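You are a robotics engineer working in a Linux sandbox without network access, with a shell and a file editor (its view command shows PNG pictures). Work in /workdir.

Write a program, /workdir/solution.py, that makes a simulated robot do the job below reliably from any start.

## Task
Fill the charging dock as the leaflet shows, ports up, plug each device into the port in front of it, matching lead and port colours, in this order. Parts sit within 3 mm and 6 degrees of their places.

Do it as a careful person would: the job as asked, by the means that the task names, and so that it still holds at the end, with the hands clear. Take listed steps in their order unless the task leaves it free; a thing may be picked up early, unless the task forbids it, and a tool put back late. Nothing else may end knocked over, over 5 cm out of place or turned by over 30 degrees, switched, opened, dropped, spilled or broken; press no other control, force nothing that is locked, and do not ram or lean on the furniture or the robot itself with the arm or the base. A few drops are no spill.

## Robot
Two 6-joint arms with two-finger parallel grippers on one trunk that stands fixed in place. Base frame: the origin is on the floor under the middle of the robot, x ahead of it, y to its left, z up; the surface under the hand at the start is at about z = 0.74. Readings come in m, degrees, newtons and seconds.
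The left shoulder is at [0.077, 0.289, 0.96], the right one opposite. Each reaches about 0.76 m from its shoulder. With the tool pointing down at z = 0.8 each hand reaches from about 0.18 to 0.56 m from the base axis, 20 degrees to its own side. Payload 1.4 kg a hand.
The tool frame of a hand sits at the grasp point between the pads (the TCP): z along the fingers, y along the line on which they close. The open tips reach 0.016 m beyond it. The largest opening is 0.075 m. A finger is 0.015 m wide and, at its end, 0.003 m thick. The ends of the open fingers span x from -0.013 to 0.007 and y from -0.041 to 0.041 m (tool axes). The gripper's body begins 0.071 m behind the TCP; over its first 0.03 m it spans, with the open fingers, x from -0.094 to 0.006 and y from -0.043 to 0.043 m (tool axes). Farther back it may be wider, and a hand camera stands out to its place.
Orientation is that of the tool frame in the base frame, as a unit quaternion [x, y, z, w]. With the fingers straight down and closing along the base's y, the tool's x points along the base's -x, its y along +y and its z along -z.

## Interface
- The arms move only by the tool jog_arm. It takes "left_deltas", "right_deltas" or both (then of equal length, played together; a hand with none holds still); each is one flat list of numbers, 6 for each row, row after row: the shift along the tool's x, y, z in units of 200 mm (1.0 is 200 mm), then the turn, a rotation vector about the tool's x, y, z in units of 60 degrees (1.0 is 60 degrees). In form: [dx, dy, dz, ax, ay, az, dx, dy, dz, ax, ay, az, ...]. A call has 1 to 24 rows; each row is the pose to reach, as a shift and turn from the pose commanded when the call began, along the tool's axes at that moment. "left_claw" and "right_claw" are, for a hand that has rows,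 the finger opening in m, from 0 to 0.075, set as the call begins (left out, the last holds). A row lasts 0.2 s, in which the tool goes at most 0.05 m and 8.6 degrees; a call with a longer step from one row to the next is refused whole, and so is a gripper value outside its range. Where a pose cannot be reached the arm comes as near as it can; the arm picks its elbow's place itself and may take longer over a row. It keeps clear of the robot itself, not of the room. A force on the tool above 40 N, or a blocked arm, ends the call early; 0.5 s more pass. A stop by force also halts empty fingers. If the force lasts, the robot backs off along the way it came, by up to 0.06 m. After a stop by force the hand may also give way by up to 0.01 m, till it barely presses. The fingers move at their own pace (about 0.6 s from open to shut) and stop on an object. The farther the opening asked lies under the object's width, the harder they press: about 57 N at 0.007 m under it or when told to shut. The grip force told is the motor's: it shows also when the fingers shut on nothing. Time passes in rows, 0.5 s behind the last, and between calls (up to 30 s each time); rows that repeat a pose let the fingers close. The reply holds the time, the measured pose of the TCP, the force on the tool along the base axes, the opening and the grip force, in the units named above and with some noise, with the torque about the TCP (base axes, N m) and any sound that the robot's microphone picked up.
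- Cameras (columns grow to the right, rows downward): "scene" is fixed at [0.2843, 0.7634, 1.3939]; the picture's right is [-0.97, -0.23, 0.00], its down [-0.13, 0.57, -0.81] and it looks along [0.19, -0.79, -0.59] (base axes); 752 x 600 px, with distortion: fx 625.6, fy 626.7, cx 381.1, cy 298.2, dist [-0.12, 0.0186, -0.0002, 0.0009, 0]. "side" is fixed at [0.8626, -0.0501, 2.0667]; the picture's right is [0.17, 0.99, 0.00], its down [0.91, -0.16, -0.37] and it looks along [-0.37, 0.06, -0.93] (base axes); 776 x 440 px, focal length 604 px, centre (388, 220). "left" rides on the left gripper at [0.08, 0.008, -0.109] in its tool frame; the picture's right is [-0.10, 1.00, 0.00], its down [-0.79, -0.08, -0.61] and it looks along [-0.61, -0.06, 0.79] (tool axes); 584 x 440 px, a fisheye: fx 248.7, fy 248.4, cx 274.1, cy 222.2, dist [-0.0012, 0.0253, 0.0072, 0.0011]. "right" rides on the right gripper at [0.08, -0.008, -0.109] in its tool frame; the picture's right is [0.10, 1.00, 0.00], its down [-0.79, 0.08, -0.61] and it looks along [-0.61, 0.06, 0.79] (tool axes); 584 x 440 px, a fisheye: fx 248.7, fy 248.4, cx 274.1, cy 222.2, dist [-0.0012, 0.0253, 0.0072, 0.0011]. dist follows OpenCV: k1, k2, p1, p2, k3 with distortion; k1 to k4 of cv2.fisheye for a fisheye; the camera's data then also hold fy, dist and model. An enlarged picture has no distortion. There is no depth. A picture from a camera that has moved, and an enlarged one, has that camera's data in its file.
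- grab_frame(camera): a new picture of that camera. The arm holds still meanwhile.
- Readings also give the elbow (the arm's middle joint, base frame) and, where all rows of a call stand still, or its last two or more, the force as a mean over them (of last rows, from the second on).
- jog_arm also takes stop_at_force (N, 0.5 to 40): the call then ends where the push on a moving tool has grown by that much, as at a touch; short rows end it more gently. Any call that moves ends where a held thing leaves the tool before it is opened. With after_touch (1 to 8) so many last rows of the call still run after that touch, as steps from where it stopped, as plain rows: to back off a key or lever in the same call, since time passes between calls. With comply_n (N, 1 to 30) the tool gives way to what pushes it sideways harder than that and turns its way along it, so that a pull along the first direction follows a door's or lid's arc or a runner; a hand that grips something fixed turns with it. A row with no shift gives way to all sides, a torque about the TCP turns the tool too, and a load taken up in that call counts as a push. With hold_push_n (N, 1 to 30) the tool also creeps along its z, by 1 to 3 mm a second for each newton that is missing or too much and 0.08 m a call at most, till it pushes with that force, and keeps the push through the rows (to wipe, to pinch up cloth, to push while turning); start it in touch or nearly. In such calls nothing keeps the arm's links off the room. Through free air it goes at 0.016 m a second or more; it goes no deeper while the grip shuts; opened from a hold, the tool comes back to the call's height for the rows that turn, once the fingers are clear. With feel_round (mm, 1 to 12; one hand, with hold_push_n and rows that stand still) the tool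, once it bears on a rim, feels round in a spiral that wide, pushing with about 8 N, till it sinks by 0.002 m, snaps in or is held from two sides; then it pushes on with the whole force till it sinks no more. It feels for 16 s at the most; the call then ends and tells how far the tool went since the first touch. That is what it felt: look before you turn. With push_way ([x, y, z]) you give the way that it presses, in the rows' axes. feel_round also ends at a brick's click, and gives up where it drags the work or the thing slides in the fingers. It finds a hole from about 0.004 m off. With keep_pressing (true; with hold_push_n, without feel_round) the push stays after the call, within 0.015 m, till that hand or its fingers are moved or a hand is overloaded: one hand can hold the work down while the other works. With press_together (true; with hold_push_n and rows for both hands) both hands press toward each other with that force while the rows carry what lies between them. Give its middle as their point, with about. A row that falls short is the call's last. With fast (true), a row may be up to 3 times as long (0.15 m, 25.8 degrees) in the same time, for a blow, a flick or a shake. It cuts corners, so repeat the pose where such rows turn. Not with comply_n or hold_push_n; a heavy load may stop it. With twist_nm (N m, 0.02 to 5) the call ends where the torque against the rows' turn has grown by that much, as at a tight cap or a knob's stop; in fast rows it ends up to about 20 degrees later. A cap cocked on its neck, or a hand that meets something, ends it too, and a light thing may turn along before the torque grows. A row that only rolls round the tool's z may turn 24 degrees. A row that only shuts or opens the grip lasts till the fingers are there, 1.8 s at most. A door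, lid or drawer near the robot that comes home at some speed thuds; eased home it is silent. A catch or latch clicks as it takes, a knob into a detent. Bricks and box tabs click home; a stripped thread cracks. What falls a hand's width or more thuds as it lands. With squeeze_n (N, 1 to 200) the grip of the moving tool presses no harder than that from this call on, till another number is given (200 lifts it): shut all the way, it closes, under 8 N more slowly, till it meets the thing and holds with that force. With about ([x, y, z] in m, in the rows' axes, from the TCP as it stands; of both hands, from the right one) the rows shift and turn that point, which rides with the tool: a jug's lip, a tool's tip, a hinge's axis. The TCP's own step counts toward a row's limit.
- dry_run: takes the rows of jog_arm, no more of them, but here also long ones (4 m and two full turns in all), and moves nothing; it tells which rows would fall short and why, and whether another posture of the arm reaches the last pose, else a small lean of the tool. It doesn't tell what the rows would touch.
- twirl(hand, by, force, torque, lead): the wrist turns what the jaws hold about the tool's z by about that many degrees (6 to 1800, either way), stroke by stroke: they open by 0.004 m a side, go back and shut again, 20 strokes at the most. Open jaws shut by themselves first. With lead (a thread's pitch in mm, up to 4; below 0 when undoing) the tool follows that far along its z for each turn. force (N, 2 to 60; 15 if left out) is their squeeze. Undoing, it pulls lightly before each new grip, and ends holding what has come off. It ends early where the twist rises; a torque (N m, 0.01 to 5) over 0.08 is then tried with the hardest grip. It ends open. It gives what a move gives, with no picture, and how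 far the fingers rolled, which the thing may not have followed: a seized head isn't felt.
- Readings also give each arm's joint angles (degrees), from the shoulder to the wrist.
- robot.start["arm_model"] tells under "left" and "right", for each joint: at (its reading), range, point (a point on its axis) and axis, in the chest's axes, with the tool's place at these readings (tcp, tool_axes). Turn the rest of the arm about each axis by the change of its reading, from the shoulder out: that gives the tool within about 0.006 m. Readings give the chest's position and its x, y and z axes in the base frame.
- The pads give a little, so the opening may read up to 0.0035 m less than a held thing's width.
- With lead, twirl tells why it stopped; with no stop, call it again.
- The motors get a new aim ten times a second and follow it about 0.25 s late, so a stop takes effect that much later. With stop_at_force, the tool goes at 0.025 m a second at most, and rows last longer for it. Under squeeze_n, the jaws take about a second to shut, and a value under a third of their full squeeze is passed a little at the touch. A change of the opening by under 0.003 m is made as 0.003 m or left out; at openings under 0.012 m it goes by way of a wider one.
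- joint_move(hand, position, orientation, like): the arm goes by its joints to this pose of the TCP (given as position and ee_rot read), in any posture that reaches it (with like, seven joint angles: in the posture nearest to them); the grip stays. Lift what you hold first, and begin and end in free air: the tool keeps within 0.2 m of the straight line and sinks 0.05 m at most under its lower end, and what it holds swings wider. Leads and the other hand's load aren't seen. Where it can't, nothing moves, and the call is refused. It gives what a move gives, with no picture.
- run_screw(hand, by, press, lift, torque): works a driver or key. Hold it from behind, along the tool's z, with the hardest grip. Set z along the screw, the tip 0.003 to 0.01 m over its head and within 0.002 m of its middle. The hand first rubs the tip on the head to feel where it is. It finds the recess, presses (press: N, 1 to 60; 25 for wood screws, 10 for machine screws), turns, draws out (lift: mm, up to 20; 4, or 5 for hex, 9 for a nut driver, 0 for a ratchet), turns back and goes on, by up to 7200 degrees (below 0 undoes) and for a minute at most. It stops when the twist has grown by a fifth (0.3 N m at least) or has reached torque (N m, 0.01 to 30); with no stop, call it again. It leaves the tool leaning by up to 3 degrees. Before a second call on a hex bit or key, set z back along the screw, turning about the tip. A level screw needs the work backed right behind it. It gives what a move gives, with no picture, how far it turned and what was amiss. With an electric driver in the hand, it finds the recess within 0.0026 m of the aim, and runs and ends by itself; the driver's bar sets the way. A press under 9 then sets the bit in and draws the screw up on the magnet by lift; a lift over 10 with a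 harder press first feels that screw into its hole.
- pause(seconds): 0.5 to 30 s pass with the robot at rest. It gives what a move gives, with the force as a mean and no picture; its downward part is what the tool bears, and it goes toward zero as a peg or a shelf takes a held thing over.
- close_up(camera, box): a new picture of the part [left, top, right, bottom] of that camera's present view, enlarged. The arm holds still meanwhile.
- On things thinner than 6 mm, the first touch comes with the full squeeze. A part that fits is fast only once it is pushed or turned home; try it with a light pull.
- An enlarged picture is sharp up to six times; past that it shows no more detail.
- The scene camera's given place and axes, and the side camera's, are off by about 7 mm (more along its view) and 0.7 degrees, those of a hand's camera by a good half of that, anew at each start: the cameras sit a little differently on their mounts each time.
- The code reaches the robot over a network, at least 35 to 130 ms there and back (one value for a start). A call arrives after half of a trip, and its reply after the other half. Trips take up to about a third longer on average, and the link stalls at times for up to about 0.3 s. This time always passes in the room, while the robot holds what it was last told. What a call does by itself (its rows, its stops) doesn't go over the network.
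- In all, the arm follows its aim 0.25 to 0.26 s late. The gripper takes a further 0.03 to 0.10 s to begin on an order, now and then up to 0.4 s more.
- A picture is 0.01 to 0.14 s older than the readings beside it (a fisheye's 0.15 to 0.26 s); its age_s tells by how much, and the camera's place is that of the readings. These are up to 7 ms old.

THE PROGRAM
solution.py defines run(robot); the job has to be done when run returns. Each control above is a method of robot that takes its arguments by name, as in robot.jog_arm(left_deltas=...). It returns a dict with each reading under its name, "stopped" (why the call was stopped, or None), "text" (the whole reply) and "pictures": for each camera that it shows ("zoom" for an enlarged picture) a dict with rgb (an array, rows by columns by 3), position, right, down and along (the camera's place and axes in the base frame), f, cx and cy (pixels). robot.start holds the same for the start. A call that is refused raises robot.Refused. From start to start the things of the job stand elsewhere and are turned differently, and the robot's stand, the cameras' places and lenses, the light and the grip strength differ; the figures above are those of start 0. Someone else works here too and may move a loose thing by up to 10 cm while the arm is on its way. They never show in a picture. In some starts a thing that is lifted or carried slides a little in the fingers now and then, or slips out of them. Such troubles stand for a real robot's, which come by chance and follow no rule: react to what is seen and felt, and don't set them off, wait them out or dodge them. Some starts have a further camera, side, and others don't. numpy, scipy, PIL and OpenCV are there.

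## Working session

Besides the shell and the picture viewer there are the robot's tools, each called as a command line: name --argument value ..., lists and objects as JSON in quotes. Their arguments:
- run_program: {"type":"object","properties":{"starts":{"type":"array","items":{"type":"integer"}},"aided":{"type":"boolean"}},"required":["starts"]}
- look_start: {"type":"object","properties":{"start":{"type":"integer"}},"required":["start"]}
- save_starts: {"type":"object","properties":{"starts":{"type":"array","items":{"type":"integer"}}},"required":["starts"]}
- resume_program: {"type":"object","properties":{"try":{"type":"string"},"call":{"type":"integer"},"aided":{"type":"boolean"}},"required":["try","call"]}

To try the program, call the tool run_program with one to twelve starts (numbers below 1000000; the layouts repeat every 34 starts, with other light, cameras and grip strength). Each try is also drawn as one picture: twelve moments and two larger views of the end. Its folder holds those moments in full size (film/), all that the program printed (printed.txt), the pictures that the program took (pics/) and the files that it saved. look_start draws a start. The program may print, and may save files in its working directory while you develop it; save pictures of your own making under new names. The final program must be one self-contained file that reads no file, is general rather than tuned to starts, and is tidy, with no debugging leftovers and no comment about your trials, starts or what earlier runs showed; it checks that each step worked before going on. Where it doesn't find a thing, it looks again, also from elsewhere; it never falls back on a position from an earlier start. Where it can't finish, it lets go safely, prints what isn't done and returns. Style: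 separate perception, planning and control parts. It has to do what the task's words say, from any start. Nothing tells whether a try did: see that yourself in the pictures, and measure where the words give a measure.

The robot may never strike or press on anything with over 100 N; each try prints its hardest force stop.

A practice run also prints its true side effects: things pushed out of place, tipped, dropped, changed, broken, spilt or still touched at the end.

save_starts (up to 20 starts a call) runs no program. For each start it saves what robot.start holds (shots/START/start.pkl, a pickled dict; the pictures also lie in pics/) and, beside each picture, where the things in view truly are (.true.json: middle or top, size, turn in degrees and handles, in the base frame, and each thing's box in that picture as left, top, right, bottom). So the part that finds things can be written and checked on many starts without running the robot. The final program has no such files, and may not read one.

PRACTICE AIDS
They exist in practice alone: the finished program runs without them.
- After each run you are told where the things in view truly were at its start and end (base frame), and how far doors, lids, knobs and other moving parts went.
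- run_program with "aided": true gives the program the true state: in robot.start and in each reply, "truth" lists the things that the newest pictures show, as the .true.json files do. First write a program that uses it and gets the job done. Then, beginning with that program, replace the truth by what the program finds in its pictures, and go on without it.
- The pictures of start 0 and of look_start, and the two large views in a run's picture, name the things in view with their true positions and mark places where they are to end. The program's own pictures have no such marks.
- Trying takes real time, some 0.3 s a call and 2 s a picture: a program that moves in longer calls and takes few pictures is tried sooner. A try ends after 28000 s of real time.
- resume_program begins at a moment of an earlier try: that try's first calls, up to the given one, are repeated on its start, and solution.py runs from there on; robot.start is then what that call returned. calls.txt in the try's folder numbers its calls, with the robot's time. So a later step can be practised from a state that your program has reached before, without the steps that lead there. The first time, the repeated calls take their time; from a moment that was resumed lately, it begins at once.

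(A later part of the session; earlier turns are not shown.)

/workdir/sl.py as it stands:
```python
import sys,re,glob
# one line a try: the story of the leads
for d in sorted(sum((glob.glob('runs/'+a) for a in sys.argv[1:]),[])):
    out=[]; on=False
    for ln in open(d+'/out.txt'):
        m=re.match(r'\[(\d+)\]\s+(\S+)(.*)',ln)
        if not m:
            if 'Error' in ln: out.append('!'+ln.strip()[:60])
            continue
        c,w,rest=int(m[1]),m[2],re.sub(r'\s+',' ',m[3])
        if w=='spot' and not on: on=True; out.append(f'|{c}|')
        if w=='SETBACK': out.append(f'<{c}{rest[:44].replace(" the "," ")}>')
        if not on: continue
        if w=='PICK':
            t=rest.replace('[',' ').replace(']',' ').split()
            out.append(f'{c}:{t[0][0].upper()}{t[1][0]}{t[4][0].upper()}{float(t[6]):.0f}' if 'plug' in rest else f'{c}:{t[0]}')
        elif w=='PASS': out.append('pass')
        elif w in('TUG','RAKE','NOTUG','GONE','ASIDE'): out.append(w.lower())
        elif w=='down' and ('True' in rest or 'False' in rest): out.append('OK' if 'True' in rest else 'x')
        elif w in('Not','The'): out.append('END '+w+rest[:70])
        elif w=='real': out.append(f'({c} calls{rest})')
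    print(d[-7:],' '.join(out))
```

```bash
cd /workdir && cat src/36_fit.py src/38_leads.py; cat exp/log.py; cat res.py; cat exp/go_lead.py
```

```text
# ======================================================================
# Perception: measuring a part whose pose is roughly known
# ======================================================================

FINE_REACHES = (4 * MM, 3 * MM, 2 * MM, 1.2 * MM, 0.8 * MM)
WIDE_REACHES = (11 * MM, 7 * MM, *FINE_REACHES)


def fit_part(views, shape, guess, pivot, prior, others, reaches=FINE_REACHES):
    """Fits a part's edges. `prior` tells how far it may shift and turn along the axes of the `pivot` frame."""
    inside = inverse(pivot) @ guess
    fit = fit_pose(views, lambda view, frame: shape_edges(shape, view, frame @ inside, others).placed(inside),
                   pivot, prior, reaches)
    carry = adjoint(inside)
    return Fit(fit.frame @ inside, carry.T @ fit.information @ carry, fit.support, fit.count)


def best_fit(views, shape, guess, pivot, prior, slack, others, enough):
    """Fits a part near its guessed pose. Unless that has `enough` support, climbs on in steps as long as `slack`."""
    best, inside = fit_part(views, shape, guess, pivot, prior, others, FINE_REACHES[1:]), inverse(pivot) @ guess
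    to_beat = best.support + 0.1
    for attempt, step in enumerate(np.random.default_rng(0).normal(size=(20, 6)) * slack):
        if best.support > (0.86 if attempt else enough):
            break
        start = nudged(best.frame @ inverse(inside), step * (attempt > 0))
        fit = fit_part(views, shape, start @ inside, start, slack, others, WIDE_REACHES[min(attempt, 1):])
        merit = fit.support - 0.008 * np.sum((gap(pivot, fit.frame @ inverse(inside)) / slack) ** 2)
        if merit > to_beat and fit.count > 0.9 * best.count:
            best, to_beat = fit, merit + 0.03
    return best


def port_up(view, shape, frame, others):
    """A device's pose, turned end for end if the view shows that its port is at the other end."""
    ends = frame, frame @ pose(shape.size[2] * Z, turn(X, 180))
    for end, other_end in (ends, ends[::-1]):
        rim = socket_edges(shape)
        points = apply(end, rim.points)
        if unit(view.eye - points[0]) @ end[:3, 2] > 0.4 and view.sees(points, others).all():
            found = match_edges(view, rim, end, 2.5 * MM, faintest=9.0)
            return end if len(found.points) > 0.4 * found.sought else other_end
    return frame


def colour_share(views, shape, frame, others):
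    """How much of what the views show of a part's place has the part's colour."""
    block = shape.body
    points = apply(frame, block.centre + lattice(*[(-0.3, -0.1, 0.1, 0.3)] * 3) * block.size)
    ratios = np.vstack([view.sample(view.project(points[view.sees(points, others)])) / view.table for view in views])
    return float(np.mean(likeness(ratios, block.tint) > 0.08 + likeness(ratios, "table"))) if len(ratios) else 0.0


def anchor(view, edges, others, shift_mm):
    """Moves a view so that edges of known place show where they belong. Tells whether that worked."""
    edges = edges[view.sees(edges.points, others)]
    if len(edges.points) < 25:
        return False
    middle = pose(edges.points.mean(0))
    model = edges.placed(inverse(middle))
    fit = fit_pose([view], lambda *_: model, middle, spreads(shift_mm, 0.15 * shift_mm), (2.2 * shift_mm * MM, *FINE_REACHES))
    print("   anchor", round(fit.support, 2), fit.count, gap(middle, fit.frame) * U)
    if fit.support > 0.5:
        view.frame = middle @ inverse(fit.frame) @ view.frame
    return fit.support > 0.5


def anchor_at_socket(view, mouth, others, shift_mm):
    """Moves a view across its line of sight so that a socket's dark hole shows where it belongs. Tells whether that worked."""
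    edges = Edges.rectangle((0, 0, 0), SOCKET_HOLE, corner=0.3 * MM, step=0.5 * MM)
    sides = edges.across @ (1, 2, 0)
    edges = edges.placed(mouth)
    seen = view.sees(edges.points, others) & (unit(view.eye - mouth[:3, 3])[2] > 0.12)
    scale = view.focal[0] / (inverse(view.frame) @ mouth)[2, 3]
    steps = np.arange(-2.5, 2.51, 1 / 30) * shift_mm * MM
    shifts = lattice(steps, steps, [0])
    light = np.log(view.image.mean(-1) + 10)
    rim, hole = (view.sample(view.project(edges.points + out * MM * edges.across) + scale * shifts[:, None, :2], light) for out in (0.35, -0.55))
    contrast = np.tanh((rim - hole) / 0.2)
    means = [contrast[:, seen & (sides == side)].mean(1) for side in set(sides[seen]) if np.sum(seen & (sides == side)) > 2]
    if len(means) < 2:
        return False
    merit = (np.mean(means, 0) + np.min(means, 0)) / 2 - 0.02 * (np.linalg.norm(shifts, axis=1) / (shift_mm * MM)) ** 2
    best = (merit > merit.max() - 0.04) & (np.linalg.norm(shifts - shifts[merit.argmax()], axis=1) < 0.6 * MM)
    print("   socket", round(merit.max(), 2), len(means), shifts[best].mean(0)[:2] * 1000)
    if merit.max() > 0.6:
        view.frame = view.frame @ pose(-shifts[best].mean(0))
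    return merit.max() > 0.6


# ======================================================================
# Perception: leads
# ======================================================================

def plug_pivot(shape, frame):
    """A level frame in the middle of a lying plug, with x along its length."""
    return flat_pose(*apply(frame, shape.body.centre), heading(frame[:3, 2]))


def plug_poses(shape, views, evidence, spot, others):
    """Likely poses of a plug near a spot, each with a merit that grows with its colour's and its edges' agreement."""
    low, high = np.maximum(spot - 0.045, (-1, -1, TABLE_Z + 3 * MM)), spot + (0.045, 0.045, 0.025)
    for score, frame, rests in search(shape, evidence, low, high, ROLLING, tumbling=True):
        prior = spreads([2, 2, 1.5], [6, 2 if rests else 5, 5])
        fits = [fit_part([view], shape, frame, plug_pivot(shape, frame), prior, others, FINE_REACHES[1:4]) for view in views]
        yield score + 0.1 * rests + sum(fit.support * fit.count for fit in fits) / max(sum(fit.count for fit in fits), 40), frame


def squared(shape, frame):
    """The pose that closing fingers give a lying plug: rolled flat or on edge, and down on the table if that is near."""
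    stance = LYING[int(abs(frame[2, 0]) < 0.84 * abs(frame[2, 1]))]
    pitch = np.degrees(np.arcsin(frame[2, 2]))
    stance = turn(-Y, pitch * (abs(pitch) > 8)) @ stance
    middle = apply(frame, shape.body.centre)
    level = middle[2] - np.abs(stance[2]) @ shape.body.size / 2
    propped = TABLE_Z + 9 * MM * max(stance[2, 2], 0)
    return resting(shape, stance, middle, heading(frame[:3, 2]), propped if level < propped + 8 * MM else level)


def cord_filters(yaw):
    """Weights, on a grid of millimetres, that average along a cord and over the strip on either side of it."""
    cells = lattice(range(-13, 14), range(-13, 14), [0]) @ turn(Z, yaw)
    along, across = (cells[:, k].reshape(27, 27) for k in (0, 1))
    bands = [np.clip(half + 0.5 - np.abs(across - middle), 0, 1) * (np.abs(along) < 7.5) for middle, half in ((0, 1), (-7, 2.5), (7, 2.5))]
    return [(band / band.sum()).astype(np.float32) for band in bands]


def cord_points(views, colour, low, high, solids):
    """Points where all views that see them show a cord on the table with room beside it, and its direction there."""
    grid, yaws = level_grid((low[0], high[0]), (low[1], high[1]), TABLE_Z + CORD_RADIUS, MM), np.arange(0, 180, 15.0)
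    sharp, weakest, voters = 0.0, 1.0, 0
    for view in views:
        ratios = view.sample(view.project(grid)) / view.table
        own, table = likeness(ratios, colour), likeness(ratios, "table")
        anything = np.max([likeness(ratios, name) for name in (*COLOURS, "black")], 0)
        own, anything = ((layer / (layer + table + 0.12)).astype(np.float32) for layer in (own, anything))
        ridges = []
        for middle, *sides in map(cord_filters, yaws):
            ridges.append(cv2.filter2D(own, -1, middle) - np.maximum(*(cv2.filter2D(anything, -1, side) for side in sides)))
        seen = ndimage.minimum_filter(np.kron(view.sees(grid[::4, ::4], solids), np.ones((4, 4), bool))[:len(grid), :grid.shape[1]], 13)
        sharp = sharp + np.maximum(ridges, 0) * seen
        weakest = np.minimum(weakest, np.where(seen, ndimage.maximum_filter(np.array(ridges), (3, 5, 5), mode="wrap"), 1))
        voters = voters + seen
    merit = sharp / np.maximum(voters, 1) * (weakest > 0.17) * (voters >= min(2, len(views)))
    best = merit.max(0)
    peaks = (best == ndimage.maximum_filter(best, 5)) & (best > 0.17)
    return grid[peaks], yaws[merit.argmax(0)[peaks]]
import pickle as _pk, io as _io, zlib as _zl, base64 as _b64
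def _shapes(g): return {s.name:s for s in (g['DIVIDER'],g['RACK'],*g['DEVICES'],*g['WIDE_PLUGS'],*g['NARROW_PLUGS'])}
def dump_job(job,g):
    class P(_pk.Pickler):
        def persistent_id(s,o):
            n=type(o).__name__
            if n=='_Rec': return ('robot',)
            if n=='Shape': return ('shape',o.name)
            if isinstance(o,type) and g.get(o.__name__) is o: return ('class',o.__name__)
            if o is job.scene.cells: return ('cells',)
            if n=='ndarray' and o.ndim==3 and o.size>300000: return ('zeros',o.shape,o.dtype.str)
            if n=='Generator': return ('rng',)
    f=_io.BytesIO(); P(f,2).dump(job); return _b64.b85encode(_zl.compress(f.getvalue(),9)).decode()
def load_job(text,robot,g):
    class Un(_pk.Unpickler):
        def persistent_load(s,p):
            if p[0]=='robot': return robot
            if p[0]=='shape': return _shapes(g)[p[1]]
            if p[0]=='class': return g[p[1]]
            if p[0]=='cells': return g['Scene']().cells
            if p[0]=='rng': return np.random.default_rng(1)
            return np.zeros(p[1],p[2])
    return Un(_io.BytesIO(_zl.decompress(_b64.b85decode(text)))).load()
import pickle as _pk, builtins as _b, io as _io, traceback as _tb, time as _tm
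class _Rec:
    def __init__(s, robot):
        s._r=robot; s.start=robot.start; s.Refused=robot.Refused; s.log=[('start',{},s._strip(robot.start))]
    def _strip(s,r):
        d={k:v for k,v in r.items() if k!='pictures'}
        d['pictures']={k:{a:b for a,b in v.items() if a!='rgb'} for k,v in r.get('pictures',{}).items()}
        return d
    def __getattr__(s,name):
        if name.startswith('_'): raise AttributeError(name)
        f=getattr(s._r,name)
        def call(**kw):
            if _tm.time()-_T0>_LIMIT: raise KeyboardInterrupt
            try: r=f(**kw)
            except s.Refused as e:
                s.log.append((name,kw,{'refused':str(e)})); raise
            s.log.append((name,kw,s._strip(r))); return r
        return call
_run=run
_out=_io.StringIO()
_rec=None
def print(*a,**k):
    _b.print(f'[{len(_rec.log)-1 if _rec else 0}]',*a,**k,file=_out)
NOTES=[]
_VIEWS={}
_vinit=View.__init__
def _vi(self,picture,table=None):
    _vinit(self,picture,table); self.call=len(_rec.log)-1
    if self.call:
        for k,v in _VIEWS.items():
            if not isinstance(v,tuple) and k<self.call-60: _VIEWS[k]=_vpack(v)
        _VIEWS[self.call]=self
def _vpack(v): return (v.frame,v.table,[(s.corners,s.normals,s.offsets) for s in v.blockers])
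View.__init__=_vi
_SNAPS={}
def SNAP(job): _SNAPS[len(_rec.log)-1]=dump_job(job,globals())
def _snapped(f):
    def g(self,*a,**k):
        if _rec and len(_rec.log)-1 not in _SNAPS: SNAP(self)
        return f(self,*a,**k)
    return g
for _n in ('advance','connect','set_off','rearrange'):
    if hasattr(Job,_n): setattr(Job,_n,_snapped(getattr(Job,_n)))
U=np.r_[[1000]*3,[57.3]*3]
_T0=_tm.time(); _LIMIT=5400
_work=Job.work
def _w(self):
    try: _work(self)
    except Setback: raise
    except Exception:
        _tb.print_exc(file=_out); raise Setback('BUG')
Job.work=_w
def run(robot):
    global _rec,_T0
    _T0=_tm.time()
    np.set_printoptions(linewidth=200,suppress=True,precision=2)
    _rec=_Rec(robot); t0=_tm.time()
    try: _run(_rec)
    except BaseException:
        _tb.print_exc(limit=-3,file=_out)
    finally:
        print('real',int(_tm.time()-t0),'cpu',int(_tm.process_time()))
        _pk.dump((_rec.log,NOTES,{k:v if isinstance(v,tuple) else _vpack(v) for k,v in _VIEWS.items()}),open('log.pkl','wb'))
        _pk.dump(_SNAPS,open('snaps.pkl','wb'))
        open('out.txt','w').write(_out.getvalue())
        _b.print(_out.getvalue()[-250:])
"""res.py RUN INDEX [script]: builds solution.py to go on from the last snapshot at or before my log index; prints the call to resume at."""
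import sys,glob,pickle,os,re
run,idx=sys.argv[1],int(sys.argv[2]); d=glob.glob(f'/workdir/runs/{run}')[0]
sn=pickle.load(open(d+'/snaps.pkl','rb')); k=max(c for c in sn if c<=idx)
m=re.search(r'^_BASE=(\d+)',open(d+'/solution.py').read(),re.M); base=int(m[1]) if m else 0
script=open(sys.argv[3]).read() if len(sys.argv)>3 else 'def go(job,robot): job.do()\n'
open('/workdir/exp/_resume.py','w').write(open('/workdir/exp/snap.py').read()+f'\n_BASE={base+k}\n_STATE={sn[k]!r}\n'+script+'''
def run(robot):
    job=load_job(_STATE,robot,globals())
    for a in job.arms:
        if not isinstance(a.load,Load): a.load=Load(a.load)
        if not hasattr(a,'partner'): a.partner,a.snapped=job.arms[a is job.arms[0]],False
        if not hasattr(a,'heard'):
            a.heard=set()
            for p in job.scene.plugs: p.snapped=bool(p.depth)
            for l in job.scene.leads:
                if l.handled: l.haunt=l.port.frame[:3,3]*(1,1,0)+(-0.1,-0.1,TABLE_Z)
    if job.scene.bare.shape!=job.scene.cells.shape[:2]: job.scene.bare=np.zeros(job.scene.cells.shape[:2],bool)
    go(job,robot)
''')
os.system('python3 /workdir/build.py /workdir/exp/_resume.py /workdir/exp/log.py'); print(os.path.basename(d),'index',k,'call',base+k, 'snaps',sorted(sn))
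def go(job,robot):
    global _LIMIT
    _LIMIT=420
    job.connect(next(l for l in job.scene.leads if l.open_ends))
```

```bash
cd /workdir && cat src/20_view.py
```

```text
# ======================================================================
# Perception: pictures and edge fitting
# ======================================================================

class View:
    """A picture with its lens, and the camera's pose in the base frame."""

    def __init__(self, picture, table=None):
        self.rgb = picture["rgb"]
        self.height, self.width = self.rgb.shape[:2]
        self.focal = np.array([picture["f"], picture.get("fy", picture["f"])], float)
        self.centre = np.array([picture["cx"], picture["cy"]], float)
        self.lens = picture.get("model")
        self.dist = np.array(picture.get("dist", []), float)
        axes = np.array([picture["right"], picture["down"], picture["along"]], float).T
        self.told = pose(picture["position"], Rotation.from_matrix(axes).as_matrix())
        self.frame = self.told
        self.blockers = []
        self.image = cv2.GaussianBlur(self.rgb.astype(np.float32), (0, 0), 0.7)
        self.table = self.table_colour() if table is None else table
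        colours = self.image[::5, ::5].reshape(-1, 3)
        for _ in range(2):
            bare = likeness(colours / self.table, "table") > 0.5
            if bare.mean() > 0.12:
                self.table = np.median(colours[bare], axis=0)

    @property
    def eye(self):
        return self.frame[:3, 3]

    def pixels(self, points):
        """Pixels of points that are given in the camera's own axes."""
        points = np.asarray(points, float)
        side, depth = points[..., :2], points[..., 2:]
        if self.lens == "fisheye":
            radius = np.maximum(np.linalg.norm(side, axis=-1, keepdims=True), 1e-9)
            angle = np.arctan2(radius, depth)
            flat = side / radius * angle * np.polyval(np.r_[self.dist[::-1], 1], angle ** 2)
            return np.where(angle < 1.13, flat * self.focal + self.centre, -1e4)
        flat = side / np.maximum(depth, 1e-4)
        if self.lens:
            k1, k2, p1, p2, k3 = self.dist
            x, y = flat[..., 0], flat[..., 1]
            r2 = np.minimum(x * x + y * y, 1.5)
            gain = 1 + r2 * (k1 + r2 * (k2 + r2 * k3))
            flat = np.stack([x * gain + 2 * p1 * x * y + p2 * (r2 + 2 * x * x),
                             y * gain + p1 * (r2 + 2 * y * y) + 2 * p2 * x * y], -1)
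        return np.clip(flat * self.focal + self.centre, -1e4, 1e4)

    def project(self, points):
        return self.pixels(apply(inverse(self.frame), points))

    def rays(self, pixels):
        """Unit directions, in the base frame, of the lines of sight through pixels."""
        pixels = np.asarray(pixels, float).reshape(-1, 1, 2)
        matrix = np.array([[self.focal[0], 0, self.centre[0]], [0, self.focal[1], self.centre[1]], [0, 0, 1]])
        if self.lens == "fisheye":
            flat = cv2.fisheye.undistortPoints(pixels, matrix, self.dist)
        else:
            flat = cv2.undistortPoints(pixels, matrix, self.dist if self.lens else None)
        flat = flat.reshape(-1, 2)
        return unit(np.c_[flat, np.ones(len(flat))]) @ self.frame[:3, :3].T

    def on_level(self, pixels, z):
        rays = self.rays(pixels)
        return self.eye + rays * ((z - self.eye[2]) / np.minimum(rays[:, 2], -1e-3))[:, None]

    def shows(self, pixels, margin=2):
        u, v = pixels[..., 0], pixels[..., 1]
        return (u >= margin) & (v >= margin) & (u < self.width - 1 - margin) & (v < self.height - 1 - margin)

    def sees(self, points, others=()):
        """Whether points are in the picture, and hidden neither by the robot nor by other solids."""
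        return (self.shows(self.project(points)) & in_sight(self.eye, points, self.blockers)
                & in_sight(self.eye, points, others, -0.3 * MM))

    def box_around(self, points, margin):
        """The part of the picture that holds some points, no smaller than enlarging is worth."""
        pixels = self.project(points)
        pixels = pixels[pixels[:, 0] > -1e3]
        if not len(pixels):
            raise Setback("the camera looks the wrong way")
        size = np.array([self.width, self.height]) - 1
        low, high = np.clip(pixels.min(0) - margin, 0, size), np.clip(pixels.max(0) + margin, 0, size)
        half = np.maximum((high - low) / 2, 42)
        middle = np.clip((low + high) / 2, half, size - half)
        return [int(value) for value in np.r_[middle - half, middle + half]]

    def sample(self, pixels, layer=None):
        """Values of the picture, or of a layer of the same size, between pixels."""
        layer = self.image if layer is None else layer
        flat = pixels.reshape(-1, 2).astype(np.float32)
        padded = np.resize(flat, (len(flat) // 256 + 1, 256, 2))
        values = cv2.remap(layer, padded[..., 0], padded[..., 1], cv2.INTER_LINEAR)
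        values = values.reshape((-1,) + layer.shape[2:])[:len(flat)]
        return values.reshape(pixels.shape[:-1] + layer.shape[2:])

    def table_colour(self):
        """The commonest light colour among the pixels that look at the work area."""
        pixels = self.project(level_grid((0.2, 0.7), (-0.55, 0.5), TABLE_Z, 0.006))
        colours = self.sample(pixels[self.shows(pixels)])
        if len(colours) < 30:
            colours = self.image[::6, ::6].reshape(-1, 3)
        light = colours[colours[:, 1] > 0.6 * np.percentile(colours[:, 1], 90)]
        return np.maximum(np.median(light, axis=0), 1.0)


def level_grid(xs, ys, z, step):
    x, y = np.meshgrid(np.arange(*xs, step), np.arange(*ys, step), indexing="ij")
    return np.stack([x, y, np.full_like(x, z)], -1)


def likeness(ratios, name):
    """How much colours, as multiples of the table's, resemble a tint under some shading."""
    tint = TINTS[name]
    logs = np.log(np.maximum(ratios, 0.02) / tint.ratios)
    shade = logs.mean(-1)
    hue = np.sum((logs - shade[..., None]) ** 2, -1)
    return np.exp(-0.5 * (hue / tint.hue_spread ** 2 + (shade / tint.shade_spread) ** 2))


@dataclass
class Edges:
    """Points on edges, each with the edge's direction and a direction across it.

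    `contrast` is the change of colour to expect when crossing that way, zero if unknown.
    `inside` then names the tint that is left behind, if that is known. `inward` limits the
    search on that side, where another edge runs close by.
    """
    points: np.ndarray
    along: np.ndarray
    across: np.ndarray
    contrast: np.ndarray
    inside: np.ndarray
    inward: np.ndarray

    @staticmethod
    def line(start, end, across, inside="", outside="", step=2 * MM, inward=np.inf):
        start, end = np.asarray(start, float), np.asarray(end, float)
        count = max(3, int(np.linalg.norm(end - start) / step))
        points = start + (np.arange(count)[:, None] + 0.5) / count * (end - start)
        contrast = np.subtract(TINTS[outside].ratios, TINTS[inside].ratios) if outside else np.zeros(3)
        directions = (np.tile(unit(v), (count, 1)) for v in (end - start, across, contrast))
        return Edges(points, *directions, np.full(count, "" if outside else inside, "U12"), np.full(count, inward))

    @staticmethod
    def rectangle(centre, size, inside="", outside="", corner=MM, step=2 * MM):
        """The outline of a level rectangle, short of its corners."""
        sides = []
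        for (out, run), sign in itertools.product(((0, 1), (1, 0)), (-1, 1)):
            middle = np.asarray(centre, float) + sign * size[out] / 2 * np.eye(3)[out]
            half = (size[run] / 2 - corner) * np.eye(3)[run]
            sides.append(Edges.line(middle - half, middle + half, sign * np.eye(3)[out], inside, outside, step))
        return Edges.join(sides)

    @staticmethod
    def join(parts):
        return Edges(*(np.concatenate(column) for column in zip(*(vars(part).values() for part in parts))))

    def placed(self, frame):
        rotation = frame[:3, :3].T
        return replace(self, points=apply(frame, self.points), along=self.along @ rotation, across=self.across @ rotation)

    def __getitem__(self, chosen):
        return Edges(*(column[chosen] for column in vars(self).values()))


@dataclass
class Matches:
    """Where the edges of a model were found in one view."""
    view: View
    points: np.ndarray
    pixels: np.ndarray
    normals: np.ndarray
    weights: np.ndarray
    sought: int

    def errors(self, frame):
        return np.sum((self.view.project(apply(frame, self.points)) - self.pixels) * self.normals, -1)


def match_edges(view, edges, frame, reach, faintest=2.0):
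    """Looks across each edge of a model, up to `reach` metres either way, for a colour step."""
    to_camera = inverse(view.frame) @ frame
    points = apply(to_camera, edges.points)
    pixels = view.pixels(points)
    tangents = unit(view.pixels(apply(to_camera, edges.points + 0.2 * MM * edges.along)) - pixels)
    normals = tangents[:, ::-1] * [1, -1]
    outward = np.sum((view.pixels(apply(to_camera, edges.points + 0.2 * MM * edges.across)) - pixels) * normals, -1)
    normals = normals * np.where(outward < 0, -1, 1)[:, None]
    shown = view.shows(pixels, 4) & (points[:, 2] > 0.02) & in_sight(view.eye, apply(frame, edges.points), view.blockers)
    if not shown.any():
        return Matches(view, edges.points[shown], pixels[shown], normals[shown], np.zeros(0), 0)
    edges, pixels, tangents, normals = edges[shown], pixels[shown], tangents[shown], normals[shown]
    scale = view.focal[0] / np.median(np.linalg.norm(points[shown], axis=1))
    span = float(np.clip(reach * scale, 2.0, 70))
    offsets = np.arange(-np.ceil(span) - 1.5, np.ceil(span) + 1.6, 0.5)
    spots = pixels[:, None] + offsets[:, None] * normals[:, None]
    profile = sum(view.sample(spots + k * tangents[:, None]) for k in (-1.5, 0, 1.5)) / 3
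    slope = profile[:, 2:] - profile[:, :-2]
    known = np.any(edges.contrast != 0, axis=1)
    strength = np.where(known[:, None], np.einsum("nkc,nc->nk", slope, edges.contrast),
                        np.linalg.norm(slope, axis=-1))
    strength = strength * (view.shows(spots[:, 2:], 2) & view.shows(spots[:, :-2], 2))
    before, middle, after = strength[:, :-2], strength[:, 1:-1], strength[:, 2:]
    offsets = offsets[2:-2]
    peaks = (middle >= before) & (middle > after) & (middle > faintest) & (offsets > -1.5 - scale * edges.inward[:, None])
    merit = peaks * np.sqrt(np.maximum(middle, 0)) * np.exp(-0.5 * (offsets / (0.8 * span)) ** 2)
    for name in set(edges.inside) - {""}:
        own = edges.inside == name
        like = np.pad(likeness(profile[own] / view.table, name), ((0, 0), (3, 3)), "edge")
        merit[own] *= 0.1 + like[:, :-10] * (1 - 0.7 * like[:, 10:])
    rows, best = np.arange(len(merit)), merit.argmax(1)
    found = merit[rows, best] > 0
    before, middle, after = before[rows, best], middle[rows, best], after[rows, best]
    offset = offsets[best] + 0.25 * (before - after) / np.minimum(before - 2 * middle + after, -1e-6)
    weights = np.clip(middle / 8.0, 0.2, 1.0)
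    return Matches(view, edges.points[found], (pixels + offset[:, None] * normals)[found],
                   normals[found], weights[found], len(found))


@dataclass
class Fit:
    """A fitted pose, the information on its nudges, and how well the edges bear it out."""
    frame: np.ndarray
    information: np.ndarray
    support: float
    count: int

    def spread(self):
        """Largest standard deviation of the position, in metres."""
        covariance = np.linalg.inv(self.information + 1e-3 * np.eye(6))
        return float(np.sqrt(np.linalg.eigvalsh(covariance[:3, :3])[-1]))


def fit_pose(views, model, guess, prior, reaches, start=None, edge_noise=1.8):
    """Moves a model from its guessed pose onto the edges of the views.

    `model(view, frame)` gives the edges to expect, `prior` the standard deviations of the
    guess along its own axes, `reaches` the search width of each round in metres.
    """
    frame = guess if start is None else start
    steps = np.diag([1e-5] * 3 + [1e-4] * 3)
    stiffness = np.diag(1 / np.asarray(prior) ** 2)
    for reach in reaches:
        found = [match_edges(view, model(view, frame), frame, reach) for view in views]
        weights = np.concatenate([m.weights for m in found])
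        if len(weights) < 8:
            return Fit(frame, np.zeros((6, 6)), 0.0, 0)
        widths = np.concatenate([np.full(len(m.weights), reach * m.view.focal[0] / np.linalg.norm(
            m.view.eye - frame[:3, 3])) for m in found])
        for share in (0.6, 0.35, 0.2, 0.12):
            errors = np.concatenate([m.errors(frame) for m in found])
            slopes = np.stack([(np.concatenate([m.errors(nudged(frame, s)) for m in found]) - errors) / s.sum()
                               for s in steps], 1)
            trust = weights / (1 + (errors / np.maximum(share * widths, 0.7)) ** 2) ** 2 / edge_noise ** 2
            information = slopes.T @ (slopes * trust[:, None])
            pull = stiffness @ gap(frame, guess) - slopes.T @ (trust * errors)
            frame = nudged(frame, np.linalg.solve(information + stiffness, pull))
    close = np.abs(np.concatenate([m.errors(frame) for m in found])) < np.maximum(0.15 * widths, 1.0)
    return Fit(frame, information, close.sum() / sum(m.sought for m in found), int(close.sum()))



def outline(block, eye):
    """The silhouette of a block with rounded edges, for an eye given in the block's part frame."""
    inner, sides = block.size / 2 - block.rounding, []
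    for run, signs in itertools.product(range(3), itertools.product((-1, 1), repeat=2)):
        along, corner = np.eye(3)[run], np.roll(np.r_[0, signs], run)
        middle = block.centre + corner * inner
        across = unit(np.cross(along, eye - middle))
        across = across * np.sign(across @ corner)
        if np.all(across * corner >= 0):
            face = np.sum(block.size * np.abs(across) * ((eye - middle) * corner < 0))
            middle, half = middle + block.rounding * across, inner[run] - 0.3 * MM
            sides.append(Edges.line(middle - half * along, middle + half * along, across, block.tint,
                                    step=max(half / 8, 0.2 * MM), inward=face / 2))
    return Edges.join(sides)


def socket_edges(shape):
    return Edges.rectangle(shape.size[2] * Z, SOCKET_RIM, corner=0.7 * MM, step=MM)


def shape_edges(shape, view, frame, others=()):
    """The edges of a part that a view should show, with other solids standing around."""
    eye = apply(inverse(frame), view.eye)
    parts = []
    for block in shape.blocks:
        edges = outline(block, eye)
        rest = [*shape.cover, *(other.solid() for other in shape.blocks if other is not block)]
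        parts.append(edges[in_sight(eye, edges.points, rest, 0.0)])
    if shape.has_port and eye[2] > shape.size[2] + 10 * MM:
        parts.append(socket_edges(shape))
    edges = Edges.join(parts)
    return edges[in_sight(view.eye, apply(frame, edges.points), others, -0.5 * MM)]
```

```bash
cd /workdir && ls runs/028_start38/ runs/028_start38/film | head -40; python3 sl.py '028*' | cut -c1-1500
```

```text
runs/028_start38/:
calls.txt
film
film.png
log.pkl
out.txt
pics
printed.txt
snaps.pkl
solution.py

runs/028_start38/film:
00_0s.png
01_78s.png
02_146s.png
03_288s.png
04_446s.png
05_732s.png
06_908s.png
07_1202s.png
08_1492s.png
09_1981s.png
10_2314s.png
11_2698s.png
start36 <225 no free way for arm> <226 no free way for arm> <264 right arm was stopped: stopped in row 6> |464| tug 500:WrL37 OK 546:NrR-46 pass <587 left arm was stopped: out of reach> pass <593 narrow red plug is not in hand as i> aside 614:NrR37 x x <680 port for narrow red plug is not to > <688 port for narrow red plug is not to > aside tug 754:WwL-22 pass OK 810:NwR37 x OK tug 912:WbL37 OK <948 left arm was stopped: stopped in row 11> 963:NbR-37 pass OK tug tug 1117:WyL37 OK 1163:NyR-37 <1170 right arm was stopped: stopped in row 1> 1195:slim 1231:NyR-37 <1239 right arm was stopped: stopped in row 1> 1251:NyR-37 <1259 right arm was stopped: stopped in row 1> <1260 right arm was stopped: stopped in row 2> 1274:NyR-37 pass OK <1330 phone is not where it was> 1356:phone 1401:NrL-22 pass pass x OK END The dock is filled and every device is plugged in. (1510 calls 4787 cpu 578)
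start37 |425| notug 438:WrL-37 pass OK 497:NrR-45 pass OK tug tug tug 653:WwR37 OK notug <710 no way for narrow white plug> notug <737 no way for narrow white plug> notug <761 no way for narrow white plug> notug <783 no way for narrow white plug> tug 833:WbR37 OK 877:NbR-37 pass OK tug 966:WyR37 OK 1011:NyR-37 pass OK 1068:NwL-28 pass <1081 narrow white plug slipped out> <1084 left arm was stopped: stopped in row 10> <1176 white lead is nowhere to be seen> <1264 white lead is nowhere to be seen> <1360 white lead is nowhere to be seen> <1456 white lead is nowhere to be seen> 1479:NwR45 1490:NwL24 1496:NwL-13 <1512 narrow white plug is not where it was> END Not in place: narrow white plug (1514 calls 3823 cpu 491)
start38 |461| tug tug tug 566:WrR20 pass <578 a pose is out of reach> pass <580 a pose is out of reach> aside 598:WrR32 <625 port for wide red plug is not to be> <626 no place for wide red plug> aside tug 684:WwL37 OK 730:NwR4 740:NwR2 <757 narrow white plug is not where it was> 781:NwR-0 <799 narrow white plug is not where it was> 813:NwR21 x <866 port for narrow white plug is not t> pass <871 narrow white plug slipped out> tug 925:WbR37 OK 971:NbR22 OK tug 1055:WyR37 OK 1100:NyR16 OK 1150:WrR-22 pass OK 1204:NrR-50 pass OK 1263:NwR0 pass OK gone 1349:WwL-20 pass OK END The dock is filled and every device is plugged in. (1397 calls 4061 cpu 431)
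start41 <521 right arm was stopped: stopped in row 4> |694| tug tug tug 806:WrR0 pass OK 901:NrL-20 pass OK tug tug 1038:WwR37 OK 1083:NwR0 pass OK tug 1182:WbR37 OK 1228:NbR0 <1236 no place for narrow blue plug> <1237 no place for narrow blue plug> aside 1255:NbR0 <1263 no place for narrow blue plug> <1264 no place for narrow blue plug> aside tug 1319:WyR20 pass pass OK 1387:NyR-7 <1395 no place for narrow yellow plug> <1396 no place for narrow yellow plug> aside 1417:NyR0 pass pass OK 1493:NbR-22 pass pass OK END The dock is filled and every device is plugged in. (1572 calls 4560 cpu 519)
start44 <317 no way for big battery pack> |376| tug 415:WrL37 OK 463:NrR-37 pass OK rake tug 637:WwL37 OK 686:NwR-37 pass OK tug 780:WbR0 pass OK 831:NbL0 pass <855 narrow blue plug is not in hand as > <861 narrow blue plug is not in hand as > aside 883:NbR-10 pass <906 left hand missed narrow blue plug> pass <920 left hand missed narrow blue plug> aside tug 973:WyR37 OK 1016:NyR0 1031:NyR24 1037:NyR27 <1051 narrow yellow plug is not in hand a> x <1077 narrow yellow plug is not in hand a> aside 1096:NyR37 <1107 fingers missed narrow yellow plug> tug <1142 right arm was stopped: out of reach> 1155:NbL35 <1171 narrow blue plug is not in hand as > <1177 narrow blue plug is not in hand as > aside 1196:NbR37 OK 1245:NyR37 1253:NyR37 1259:NyL-29 1274:NyR37 x x x x (1413 calls 5401 cpu 608)
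start45 |447| tug 485:WrL37 494:WrL37 OK 537:NrR-37 pass OK tug 634:WwL37 OK 682:NwR-39 pass <712 left arm was stopped: out of reach> pass <720 narrow white plug is not in hand as> aside 741:NwR29 OK tug 824:WbL37 OK 870:NbL0 pass OK tug tug 1007:WyL37 OK 1054:NyR0 pass OK END The dock is filled and every device is plugged in. (1098 calls 3216 cpu 297)
start47 |546| tug 590:WrL37 OK 637:NrR-37 pass OK tug 729:WwL-22 <736 left arm was stopped: out of reach> 753:WwL-22 <760 left arm was stopped: out of reach> 776:WwL-22 <783 left arm was stopped: out of reach> 797:WwR20 pass <815 left arm was stopped: out of reach> aside <823 another part was in hand> tug 874:WbR37 OK 918:NbR0 pass OK tug notug 1064:WyR-32 <1081 wide yellow plug is not where it was> <1188 yellow lead is out of sight> notug notug <1293 no way for wide yellow plug> notug 1340:WyR29 <1357 wide yellow plug is not where it was> tug tug 1458:WwR20 pass <1472 left arm was stopped: out of reach> pass <1488 no place for wide white plug> <1489 no place for wide white plug> aside END Not in place: wide white plug, narrow white plug, wide yellow plug, narro (1498 calls 4859 cpu 481)
start48 <371 no free way for arm> <372 no free way for arm> |471| tug 511:WrL37 OK 558:NrR-37 pass OK tug tug 713:WwR37 OK 757:NwR-37 pass OK tug 859:WbR37 x x x x x x x <1025 wide blue plug does not go in> x x x x x x x <1211 wide blue plug does not go in> aside notug 1242:WbR37 x x x OK 1349:NbL-49 <1353 left arm was stopped: out of reach> 1367:NbL-34 pass OK tug 1463:WyR37 OK 1512:NyR-5 pass pass <1553 narrow yellow plug is not in hand a> pass pass OK END The dock is filled and every device is plugged in. (1614 calls 4643 cpu 440)
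start50 |438| tug 476:WrL-22 pass OK 534:NrL37 OK tug 655:WwR37 OK 700:NwR0 pass <712 narrow white plug is not in hand as> pass <723 left hand missed narrow white plug> <761 right arm was stopped: stopped in row 9> <849 white lead is nowhere to be seen> tug tug 940:WbR37 OK 984:NbR0 pass OK tug tug tug 1157:WyR37 OK 1207:NyR6 <1216 fingers missed narrow yellow plug> 1230:NyR-6 pass pass OK 1371:NwR37 <1401 port for narrow white plug is not t> <1402 no place for narrow white plug> aside 1423:NwR37 <1445 port for narrow white plug is not t> <1446 no place for narrow white plug> aside notug <1487 no way for narrow white plug> notug <1518 no way for narrow white plug> <1614 white lead is nowhere to be seen> END Not in place: narrow white plug (1615 calls 4708 cpu 499)
start51 |359| tug 402:WrR0 pass OK 456:NrR20 <464 no place for narrow red plug> <465 no place for narrow red plug> aside 483:NrR-20 pass x x x x x OK tug 726:WwL37 OK 781:NwR-37 pass OK tug 882:WbR37 OK 926:NbR-45 pass OK tug 1029:WyR-20 pass x <1080 left arm was stopped: out of reach> pass <1093 right hand missed wide yellow plug> aside notug notug <1124 no way for wide yellow plug> notug notug <1150 no way for wide yellow plug> notug notug <1179 no way for wide yellow plug> <1243 yellow lead is out of sight> notug notug <1287 no way for wide yellow plug> END Not in place: wide yellow plug, narrow yellow plug (1288 calls 3962 cpu 424)
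start52 |340| tug 382:WrL37 OK 432:NrR-37 pass OK tug 585:WwL37 OK 632:NwR-20 pass <644 narrow white plug is not in hand as> pass <653 narrow white plug is not in hand as> aside 672:NwL0 pass <693 right hand missed narrow white plug> pass <704 right hand missed narrow white plug> aside tug 759:WbR37 OK 802:NbR0 pass OK tug 903:WyR37 OK 949:NyR-37 pass OK 1003:NwR-20 pass x x OK END The dock is filled and every device is plugged in. (1106 calls 3397 cpu 331)
start53 |421| tug 459:WrR0 pass OK tug 552:NrR0 pass <578 port for narrow red plug is not to > pass <584 narrow red plug is not in hand as i> aside 605:NrL-20 611:NrL0 614:NrR-11 pass OK tug 721:WwR37 OK 765:NwR-37 pass x x x OK tug 934:WbR22 OK 976:NbR14 x <1010 narrow blue plug is not in hand as > aside <1017 another part was in hand> 1038:phone <1051 phone is not in hand as it should b> <1064 phone is not in hand as it should b> aside 1102:NbR24 OK tug 1187:WyR37 OK 1230:NyR-43 <1243 no place for narrow yellow plug> <1244 no place for narrow yellow plug> aside 1264:NyR20 pass pass OK END The dock is filled and every device is plugged in. (1349 calls 4607 cpu 482)
```

View /workdir/runs/028_start45/film.png

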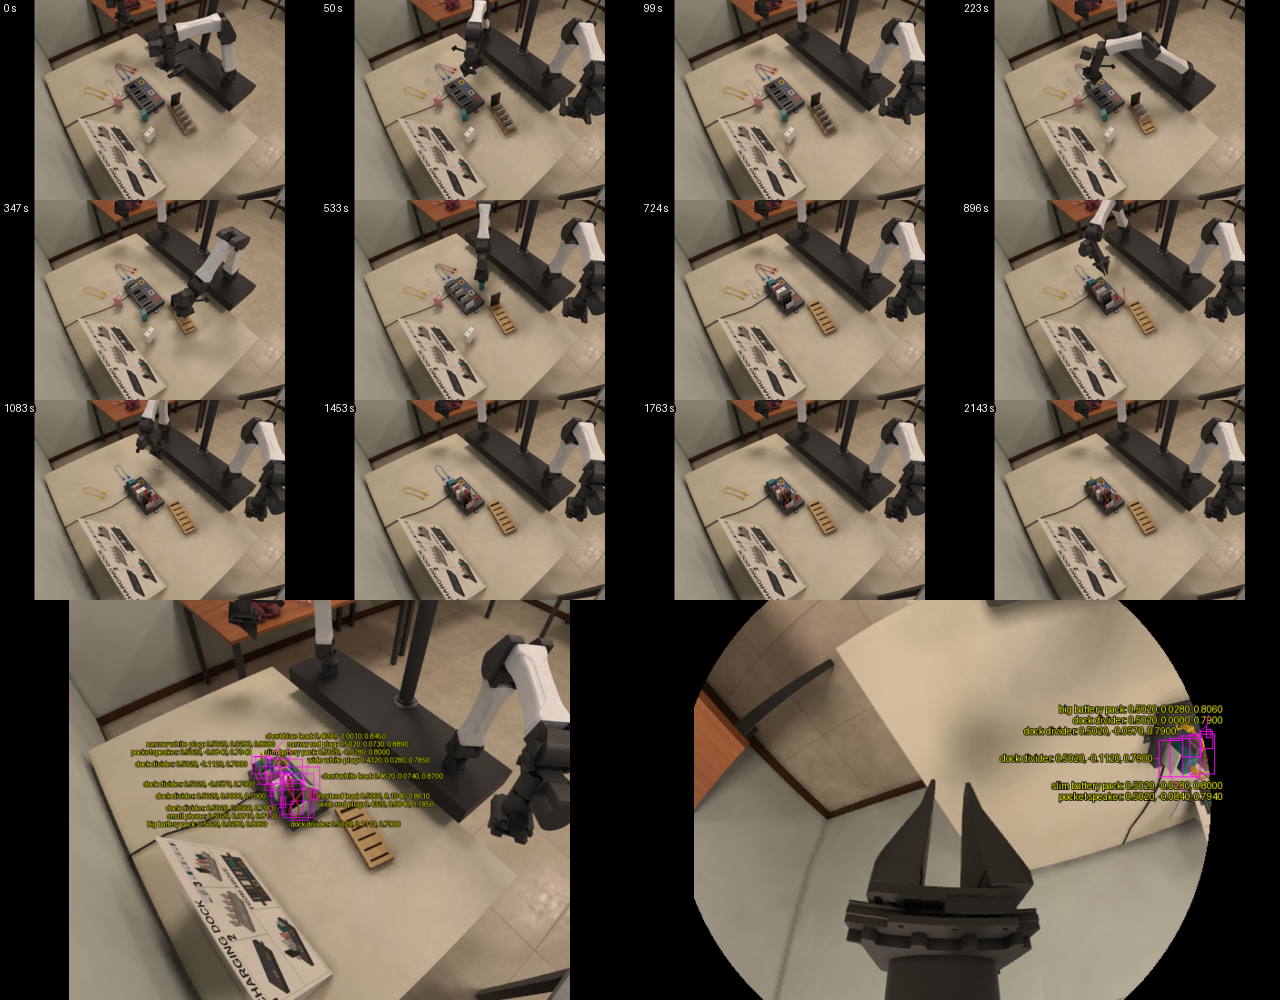

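View /workdir/runs/028_start45/film/00_0s.png

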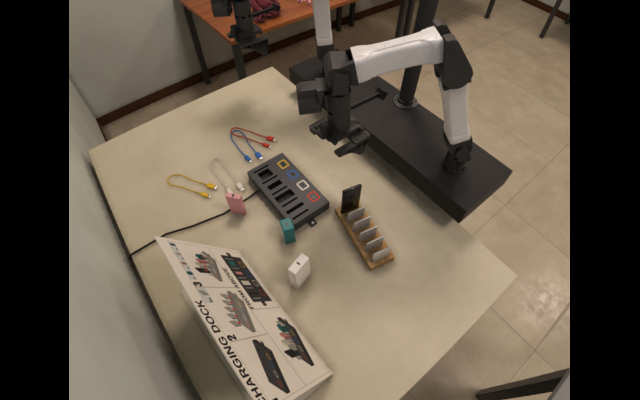

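```bash
cd /workdir && cat an54.py; python3 an54.py '028*' | cut -c1-330; cat src/50_kin.py; sed -n 95,173p src/00_head.py
```

```text
import sys,glob,pickle,re,numpy as np
from an52 import show
for d in sorted(glob.glob('runs/'+sys.argv[1])):
    log=pickle.load(open(d+'/log.pkl','rb'))[0]
    for i,(n,k,r) in enumerate(log):
        if n=='jog_arm' and 'out of reach' in r.get('text',''):
            h='left' if 'left_deltas' in k else 'right'; o='right' if h=='left' else 'left'
            t=[l for l in r['text'].split('\n') if 'out of reach' in l][0]
            print(d[-2:],i,h[0],len(k[h+'_deltas'])//6,t[:170]); print('     ',[int(x) for x in r[h+'_joint angles']],[int(x*1000) for x in r[h+'_position']],[int(x*1000) for x in r[o+'_position']])
36 587 l 8 left hand out of reach, approached as far as the arm can: row 4 (row 4: joint 4 at its end (1 is at the shoulder); short by 0.003 m and 4.0 degrees)
      [24, 58, 0, 30, 86, 75, -69] [506, 90, 918] [362, 58, 1031]
44 1140 r 9 right hand out of reach, approached as far as the arm can: row 8 (row 8: the arm would meet the robot's body; short by 0.014 m and 3.0 degrees)
      [8, -10, 0, 142, 65, 96, 84] [173, -258, 869] [258, 527, 991]
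45 712 l 8 left hand out of reach, approached as far as the arm can: row 4 (row 4: joint 4 at its end (1 is at the shoulder); short by 0.004 m and 2.0 degrees)
      [31, 64, 0, 18, 82, 73, -56] [509, 16, 918] [376, 9, 991]
47 736 l 13 left hand out of reach, approached as far as the arm can: row 4 (row 4: the arm would meet the robot's body; short by 0.008 m and 0.0 degrees)
      [69, 78, 0, 22, 67, 69, -71] [236, -235, 780] [237, -521, 990]
47 760 l 13 left hand out of reach, approached as far as the arm can: row 3 (row 3: the arm would meet the robot's body; short by 0.007 m and 0.0 degrees)
      [69, 77, 0, 24, 67, 68, -71] [234, -234, 782] [237, -520, 991]
47 783 l 13 left hand out of reach, approached as far as the arm can: row 3 (row 3: the arm would meet the robot's body; short by 0.008 m and 0.0 degrees)
      [69, 75, 0, 29, 65, 69, -71] [233, -232, 784] [239, -522, 991]
47 815 l 3 left hand out of reach, approached as far as the arm can: row 2 (row 2: joint 4 at its end (1 is at the shoulder); short by 0.005 m and 2.0 degrees)
      [19, 37, 0, 83, 83, 33, 97] [356, 20, 973] [317, -15, 934]
47 1472 l 3 left hand out of reach, approached as far as the arm can: row 1 (row 1: joint 4 at its end (1 is at the shoulder); short by 0.004 m and 2.0 degrees)
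      [19, 38, 0, 83, 83, 33, 96] [358, 22, 973] [316, -12, 936]
48 975 r 8 right hand out of reach, approached as far as the arm can: row 7 (row 7: the arm would meet the robot's body; short by 0.005 m and 1.0 degrees)
      [36, 23, 0, 138, -28, 122, 28] [417, -121, 804] [454, 4, 934]
48 1127 r 8 right hand out of reach, approached as far as the arm can: row 7 (row 7: the arm would meet the robot's body; short by 0.004 m and 1.0 degrees)
      [38, 27, 0, 143, -47, 126, 26] [423, -116, 806] [426, 2, 923]
48 1128 r 9 right hand out of reach, approached as far as the arm can: row 8 (row 8: the arm would meet the robot's body; short by 0.026 m and 6.0 degrees)
      [39, 27, 0, 143, -45, 127, 26] [422, -115, 806] [426, 2, 924]
48 1353 l 17 left hand out of reach, approached as far as the arm can: row 15 (row 15: the arm would meet the robot's body; short by 0.009 m and 1.0 degrees)
      [71, 56, 0, 68, 18, 129, 44] [318, -226, 814] [225, -514, 996]
51 1080 l 3 left hand out of reach, approached as far as the arm can: row 2 (row 2: the arm can't take that pose from this posture; short by 0.004 m and 2.0 degrees)
      [47, 76, 0, 16, 66, 71, -40] [427, -145, 834] [339, -184, 936]


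# ======================================================================
# Planning: the arm's kinematics
# ======================================================================

JOINTS = [0, 1, 3, 4, 5, 6]
JOINT_STIFFNESS = np.array([154.0, 180.0, 209.0, 12.6, 13.4, 14.0])
DOWN = np.diag([-1.0, 1.0, -1.0])


def hand_rotation(yaw=0.0, tilt=0.0):
    """Fingers down and camera toward the robot, then tilted fingers-forward, then yawed."""
    return turn(Z, yaw) @ turn(-Y, tilt) @ DOWN


class Chain:
    """Forward and inverse kinematics of one arm. Angles are in degrees."""

    def __init__(self, model, chest):
        self.home = np.array(model["at"])[JOINTS]
        self.limits = np.array(model["range"])[JOINTS]
        self.points = apply(chest, np.array(model["point"])[JOINTS])
        self.axes = unit(np.array(model["axis"])[JOINTS] @ chest[:3, :3].T)
        self.tool = chest @ pose(model["tcp"], Rotation.from_matrix(np.array(model["tool_axes"]).T).as_matrix())
        self.twists = pose(np.cross(self.points, self.axes), cross_matrix(self.axes)) - np.diag([0, 0, 0, 1])
        self.side = np.sign(self.points[0, 1])
        base, shoulder, elbow, wrist, knuckle, flange = self.points
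        crossing = flange + self.axes[5] * np.dot(knuckle - flange, self.axes[5])
        self.crossing = np.r_[apply(inverse(self.tool), crossing), 1]
        self.root = np.r_[base[:2], shoulder[2]]
        self.lengths = np.linalg.norm([shoulder - self.root, elbow - shoulder, wrist - elbow, crossing - wrist], axis=1)
        self.zero = np.zeros(6)
        self.zero = self.home - self.solve(self.tool)[0]

    def links(self, angles):
        """Points and axes of the joints, and the pose of the tool."""
        changes = np.radians(angles - self.home)[..., None, None]
        steps = np.eye(4) + np.sin(changes) * self.twists + (1 - np.cos(changes)) * (self.twists @ self.twists)
        frames = np.stack(list(itertools.accumulate(np.moveaxis(steps, -3, 0), np.matmul)), -3)
        points = dot(frames[..., :3, :3], self.points[:, None]) + frames[..., :3, 3]
        return points, dot(frames[..., :3, :3], self.axes[:, None]), frames[..., 5, :, :] @ self.tool

    def forward(self, angles):
        return self.links(angles)[2]

    def solve(self, tool):
        """Joint angles for a tool pose, and how many metres are left before the arm is stretched."""
        offset, upper, lower, drop = self.lengths
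        crossing = (tool @ self.crossing)[..., :3] - self.root
        bearing = np.arctan2(crossing[..., 1], crossing[..., 0])
        out = unit(crossing * (1, 1, 0))
        tool_x, tool_y, tool_z = (tool[..., :3, k] for k in range(3))
        pitch = np.arctan2(dot(tool_z, out), tool_z[..., 2]) % (2 * np.pi)
        swing = np.arcsin(np.clip(dot(tool_z, np.cross(Z, out)), -1, 1))
        hinge = np.cos(pitch)[..., None] * out - np.sin(pitch)[..., None] * Z
        roll = np.arctan2(dot(hinge, tool_y), dot(hinge, tool_x))
        far = dot(crossing, out) - offset - drop * np.sin(pitch)
        high = crossing[..., 2] - drop * np.cos(pitch)
        span = np.hypot(far, high)
        bend = np.arccos(np.clip((span ** 2 - upper ** 2 - lower ** 2) / (2 * upper * lower), -1, 1))
        lean = np.arctan2(far, high) - np.arctan2(lower * np.sin(bend), upper + lower * np.cos(bend))
        angles = [-self.side * bearing, lean, bend, pitch - lean - bend, self.side * swing, self.side * roll]
        return np.degrees(np.stack(angles, -1)) + self.zero, upper + lower - span

    def bearing(self, tool, point, newtons):
        """The aims at which the soft joints keep the tool at a pose while it pushes down at a point with each of some forces."""
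        angles = self.solve(tool)[0]
        points, axes, model = self.links(angles)
        give = np.c_[newtons] * np.cross(axes, point - points)[:, 2] / JOINT_STIFFNESS
        return self.forward(angles - np.degrees(give)) @ inverse(model) @ tool

    def slack(self, tool):
        """Room to the nearest limit: degrees of a joint, or millimetres of stretch."""
        angles, spare = self.solve(tool)
        return np.minimum(np.minimum(angles - self.limits[:, 0], self.limits[:, 1] - angles).min(-1), spare / MM)


def chains_of(start):
    chest = pose(start["chest position"], Rotation.from_matrix(np.array(start["chest axes"]).T).as_matrix())
    return {hand: Chain(start["arm_model"][hand], chest) for hand in ("left", "right")}
    distance, angle = apart(start, goal)
    count = int(max(distance / step, angle / degrees)) + 1
    return nudged(start, np.arange(1, count + 1)[:, None] / count * gap(start, goal))


def flat_pose(x, y, z, yaw):
    return pose((x, y, z), turn(Z, yaw))


def yaw_of(frame):
    return heading(frame[:3, 0])


def heading(vector):
    return np.degrees(np.arctan2(vector[..., 1], vector[..., 0]))


def wrap(degrees, period=360.0):
    return (degrees + period / 2) % period - period / 2


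def spreads(shift_mm, turn_degrees):
    """Standard deviations of a 6-vector."""
    return np.r_[np.broadcast_to(shift_mm, 3) * MM, np.radians(np.broadcast_to(turn_degrees, 3))]


def lattice(xs, ys, zs):
    return np.array(list(itertools.product(xs, ys, zs)), float)


CUBE = lattice(*[(-0.5, 0.5)] * 3)


class Solid:
    """A convex body, given by its corners and the planes of its faces."""

    def __init__(self, corners, normals, offsets):
        self.corners, self.normals, self.offsets = corners, normals, offsets

    @staticmethod
    def box(frame, size):
        size = np.asarray(size, float)
        return Solid(CUBE * size, np.vstack([np.eye(3), -np.eye(3)]), np.tile(size / 2, 2)).placed(frame)

    @staticmethod
    def rod(start, end, width):
        along = unit(end - start)
        across = unit(np.cross(along, np.eye(3)[np.abs(along).argmin()]))
        frame = pose((start + end) / 2, np.c_[across, np.cross(along, across), along])
        return Solid.box(frame, (width, width, np.linalg.norm(end - start) + width))

    @staticmethod
    def hull(corners):
        planes = np.unique(ConvexHull(corners).equations.round(6), axis=0)
        return Solid(corners, planes[:, :3], -planes[:, 3])

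    def placed(self, frame):
        normals = self.normals @ frame[:3, :3].T
        return Solid(apply(frame, self.corners), normals, self.offsets + normals @ frame[:3, 3])

    def distance(self, points):
        """How far points lie outside a box; below zero inside."""
        heights = points @ self.normals.T - self.offsets
        return np.linalg.norm(np.maximum(heights, 0), axis=-1) + np.minimum(heights.max(-1), 0)

    def entry(self, eye, points, margin=0.0):
        """At what share of the way from the eye to each point the body, grown by a margin, begins."""
        height = eye @ self.normals.T - self.offsets - margin
        rate = (points - eye) @ self.normals.T
        crossing = -height / np.where(np.abs(rate) < 1e-12, 1e-12, rate)
        enter = np.maximum(np.where(rate < 0, crossing, 0).max(-1), 0)
        return np.where(enter < np.where(rate >= 0, crossing, np.inf).min(-1), enter, np.inf)


def in_sight(eye, points, solids, margin=MM):
    seen = np.ones(points.shape[:-1], bool)
    for solid in solids:
        seen &= solid.entry(eye, points, margin) >= 1
    return seen
```

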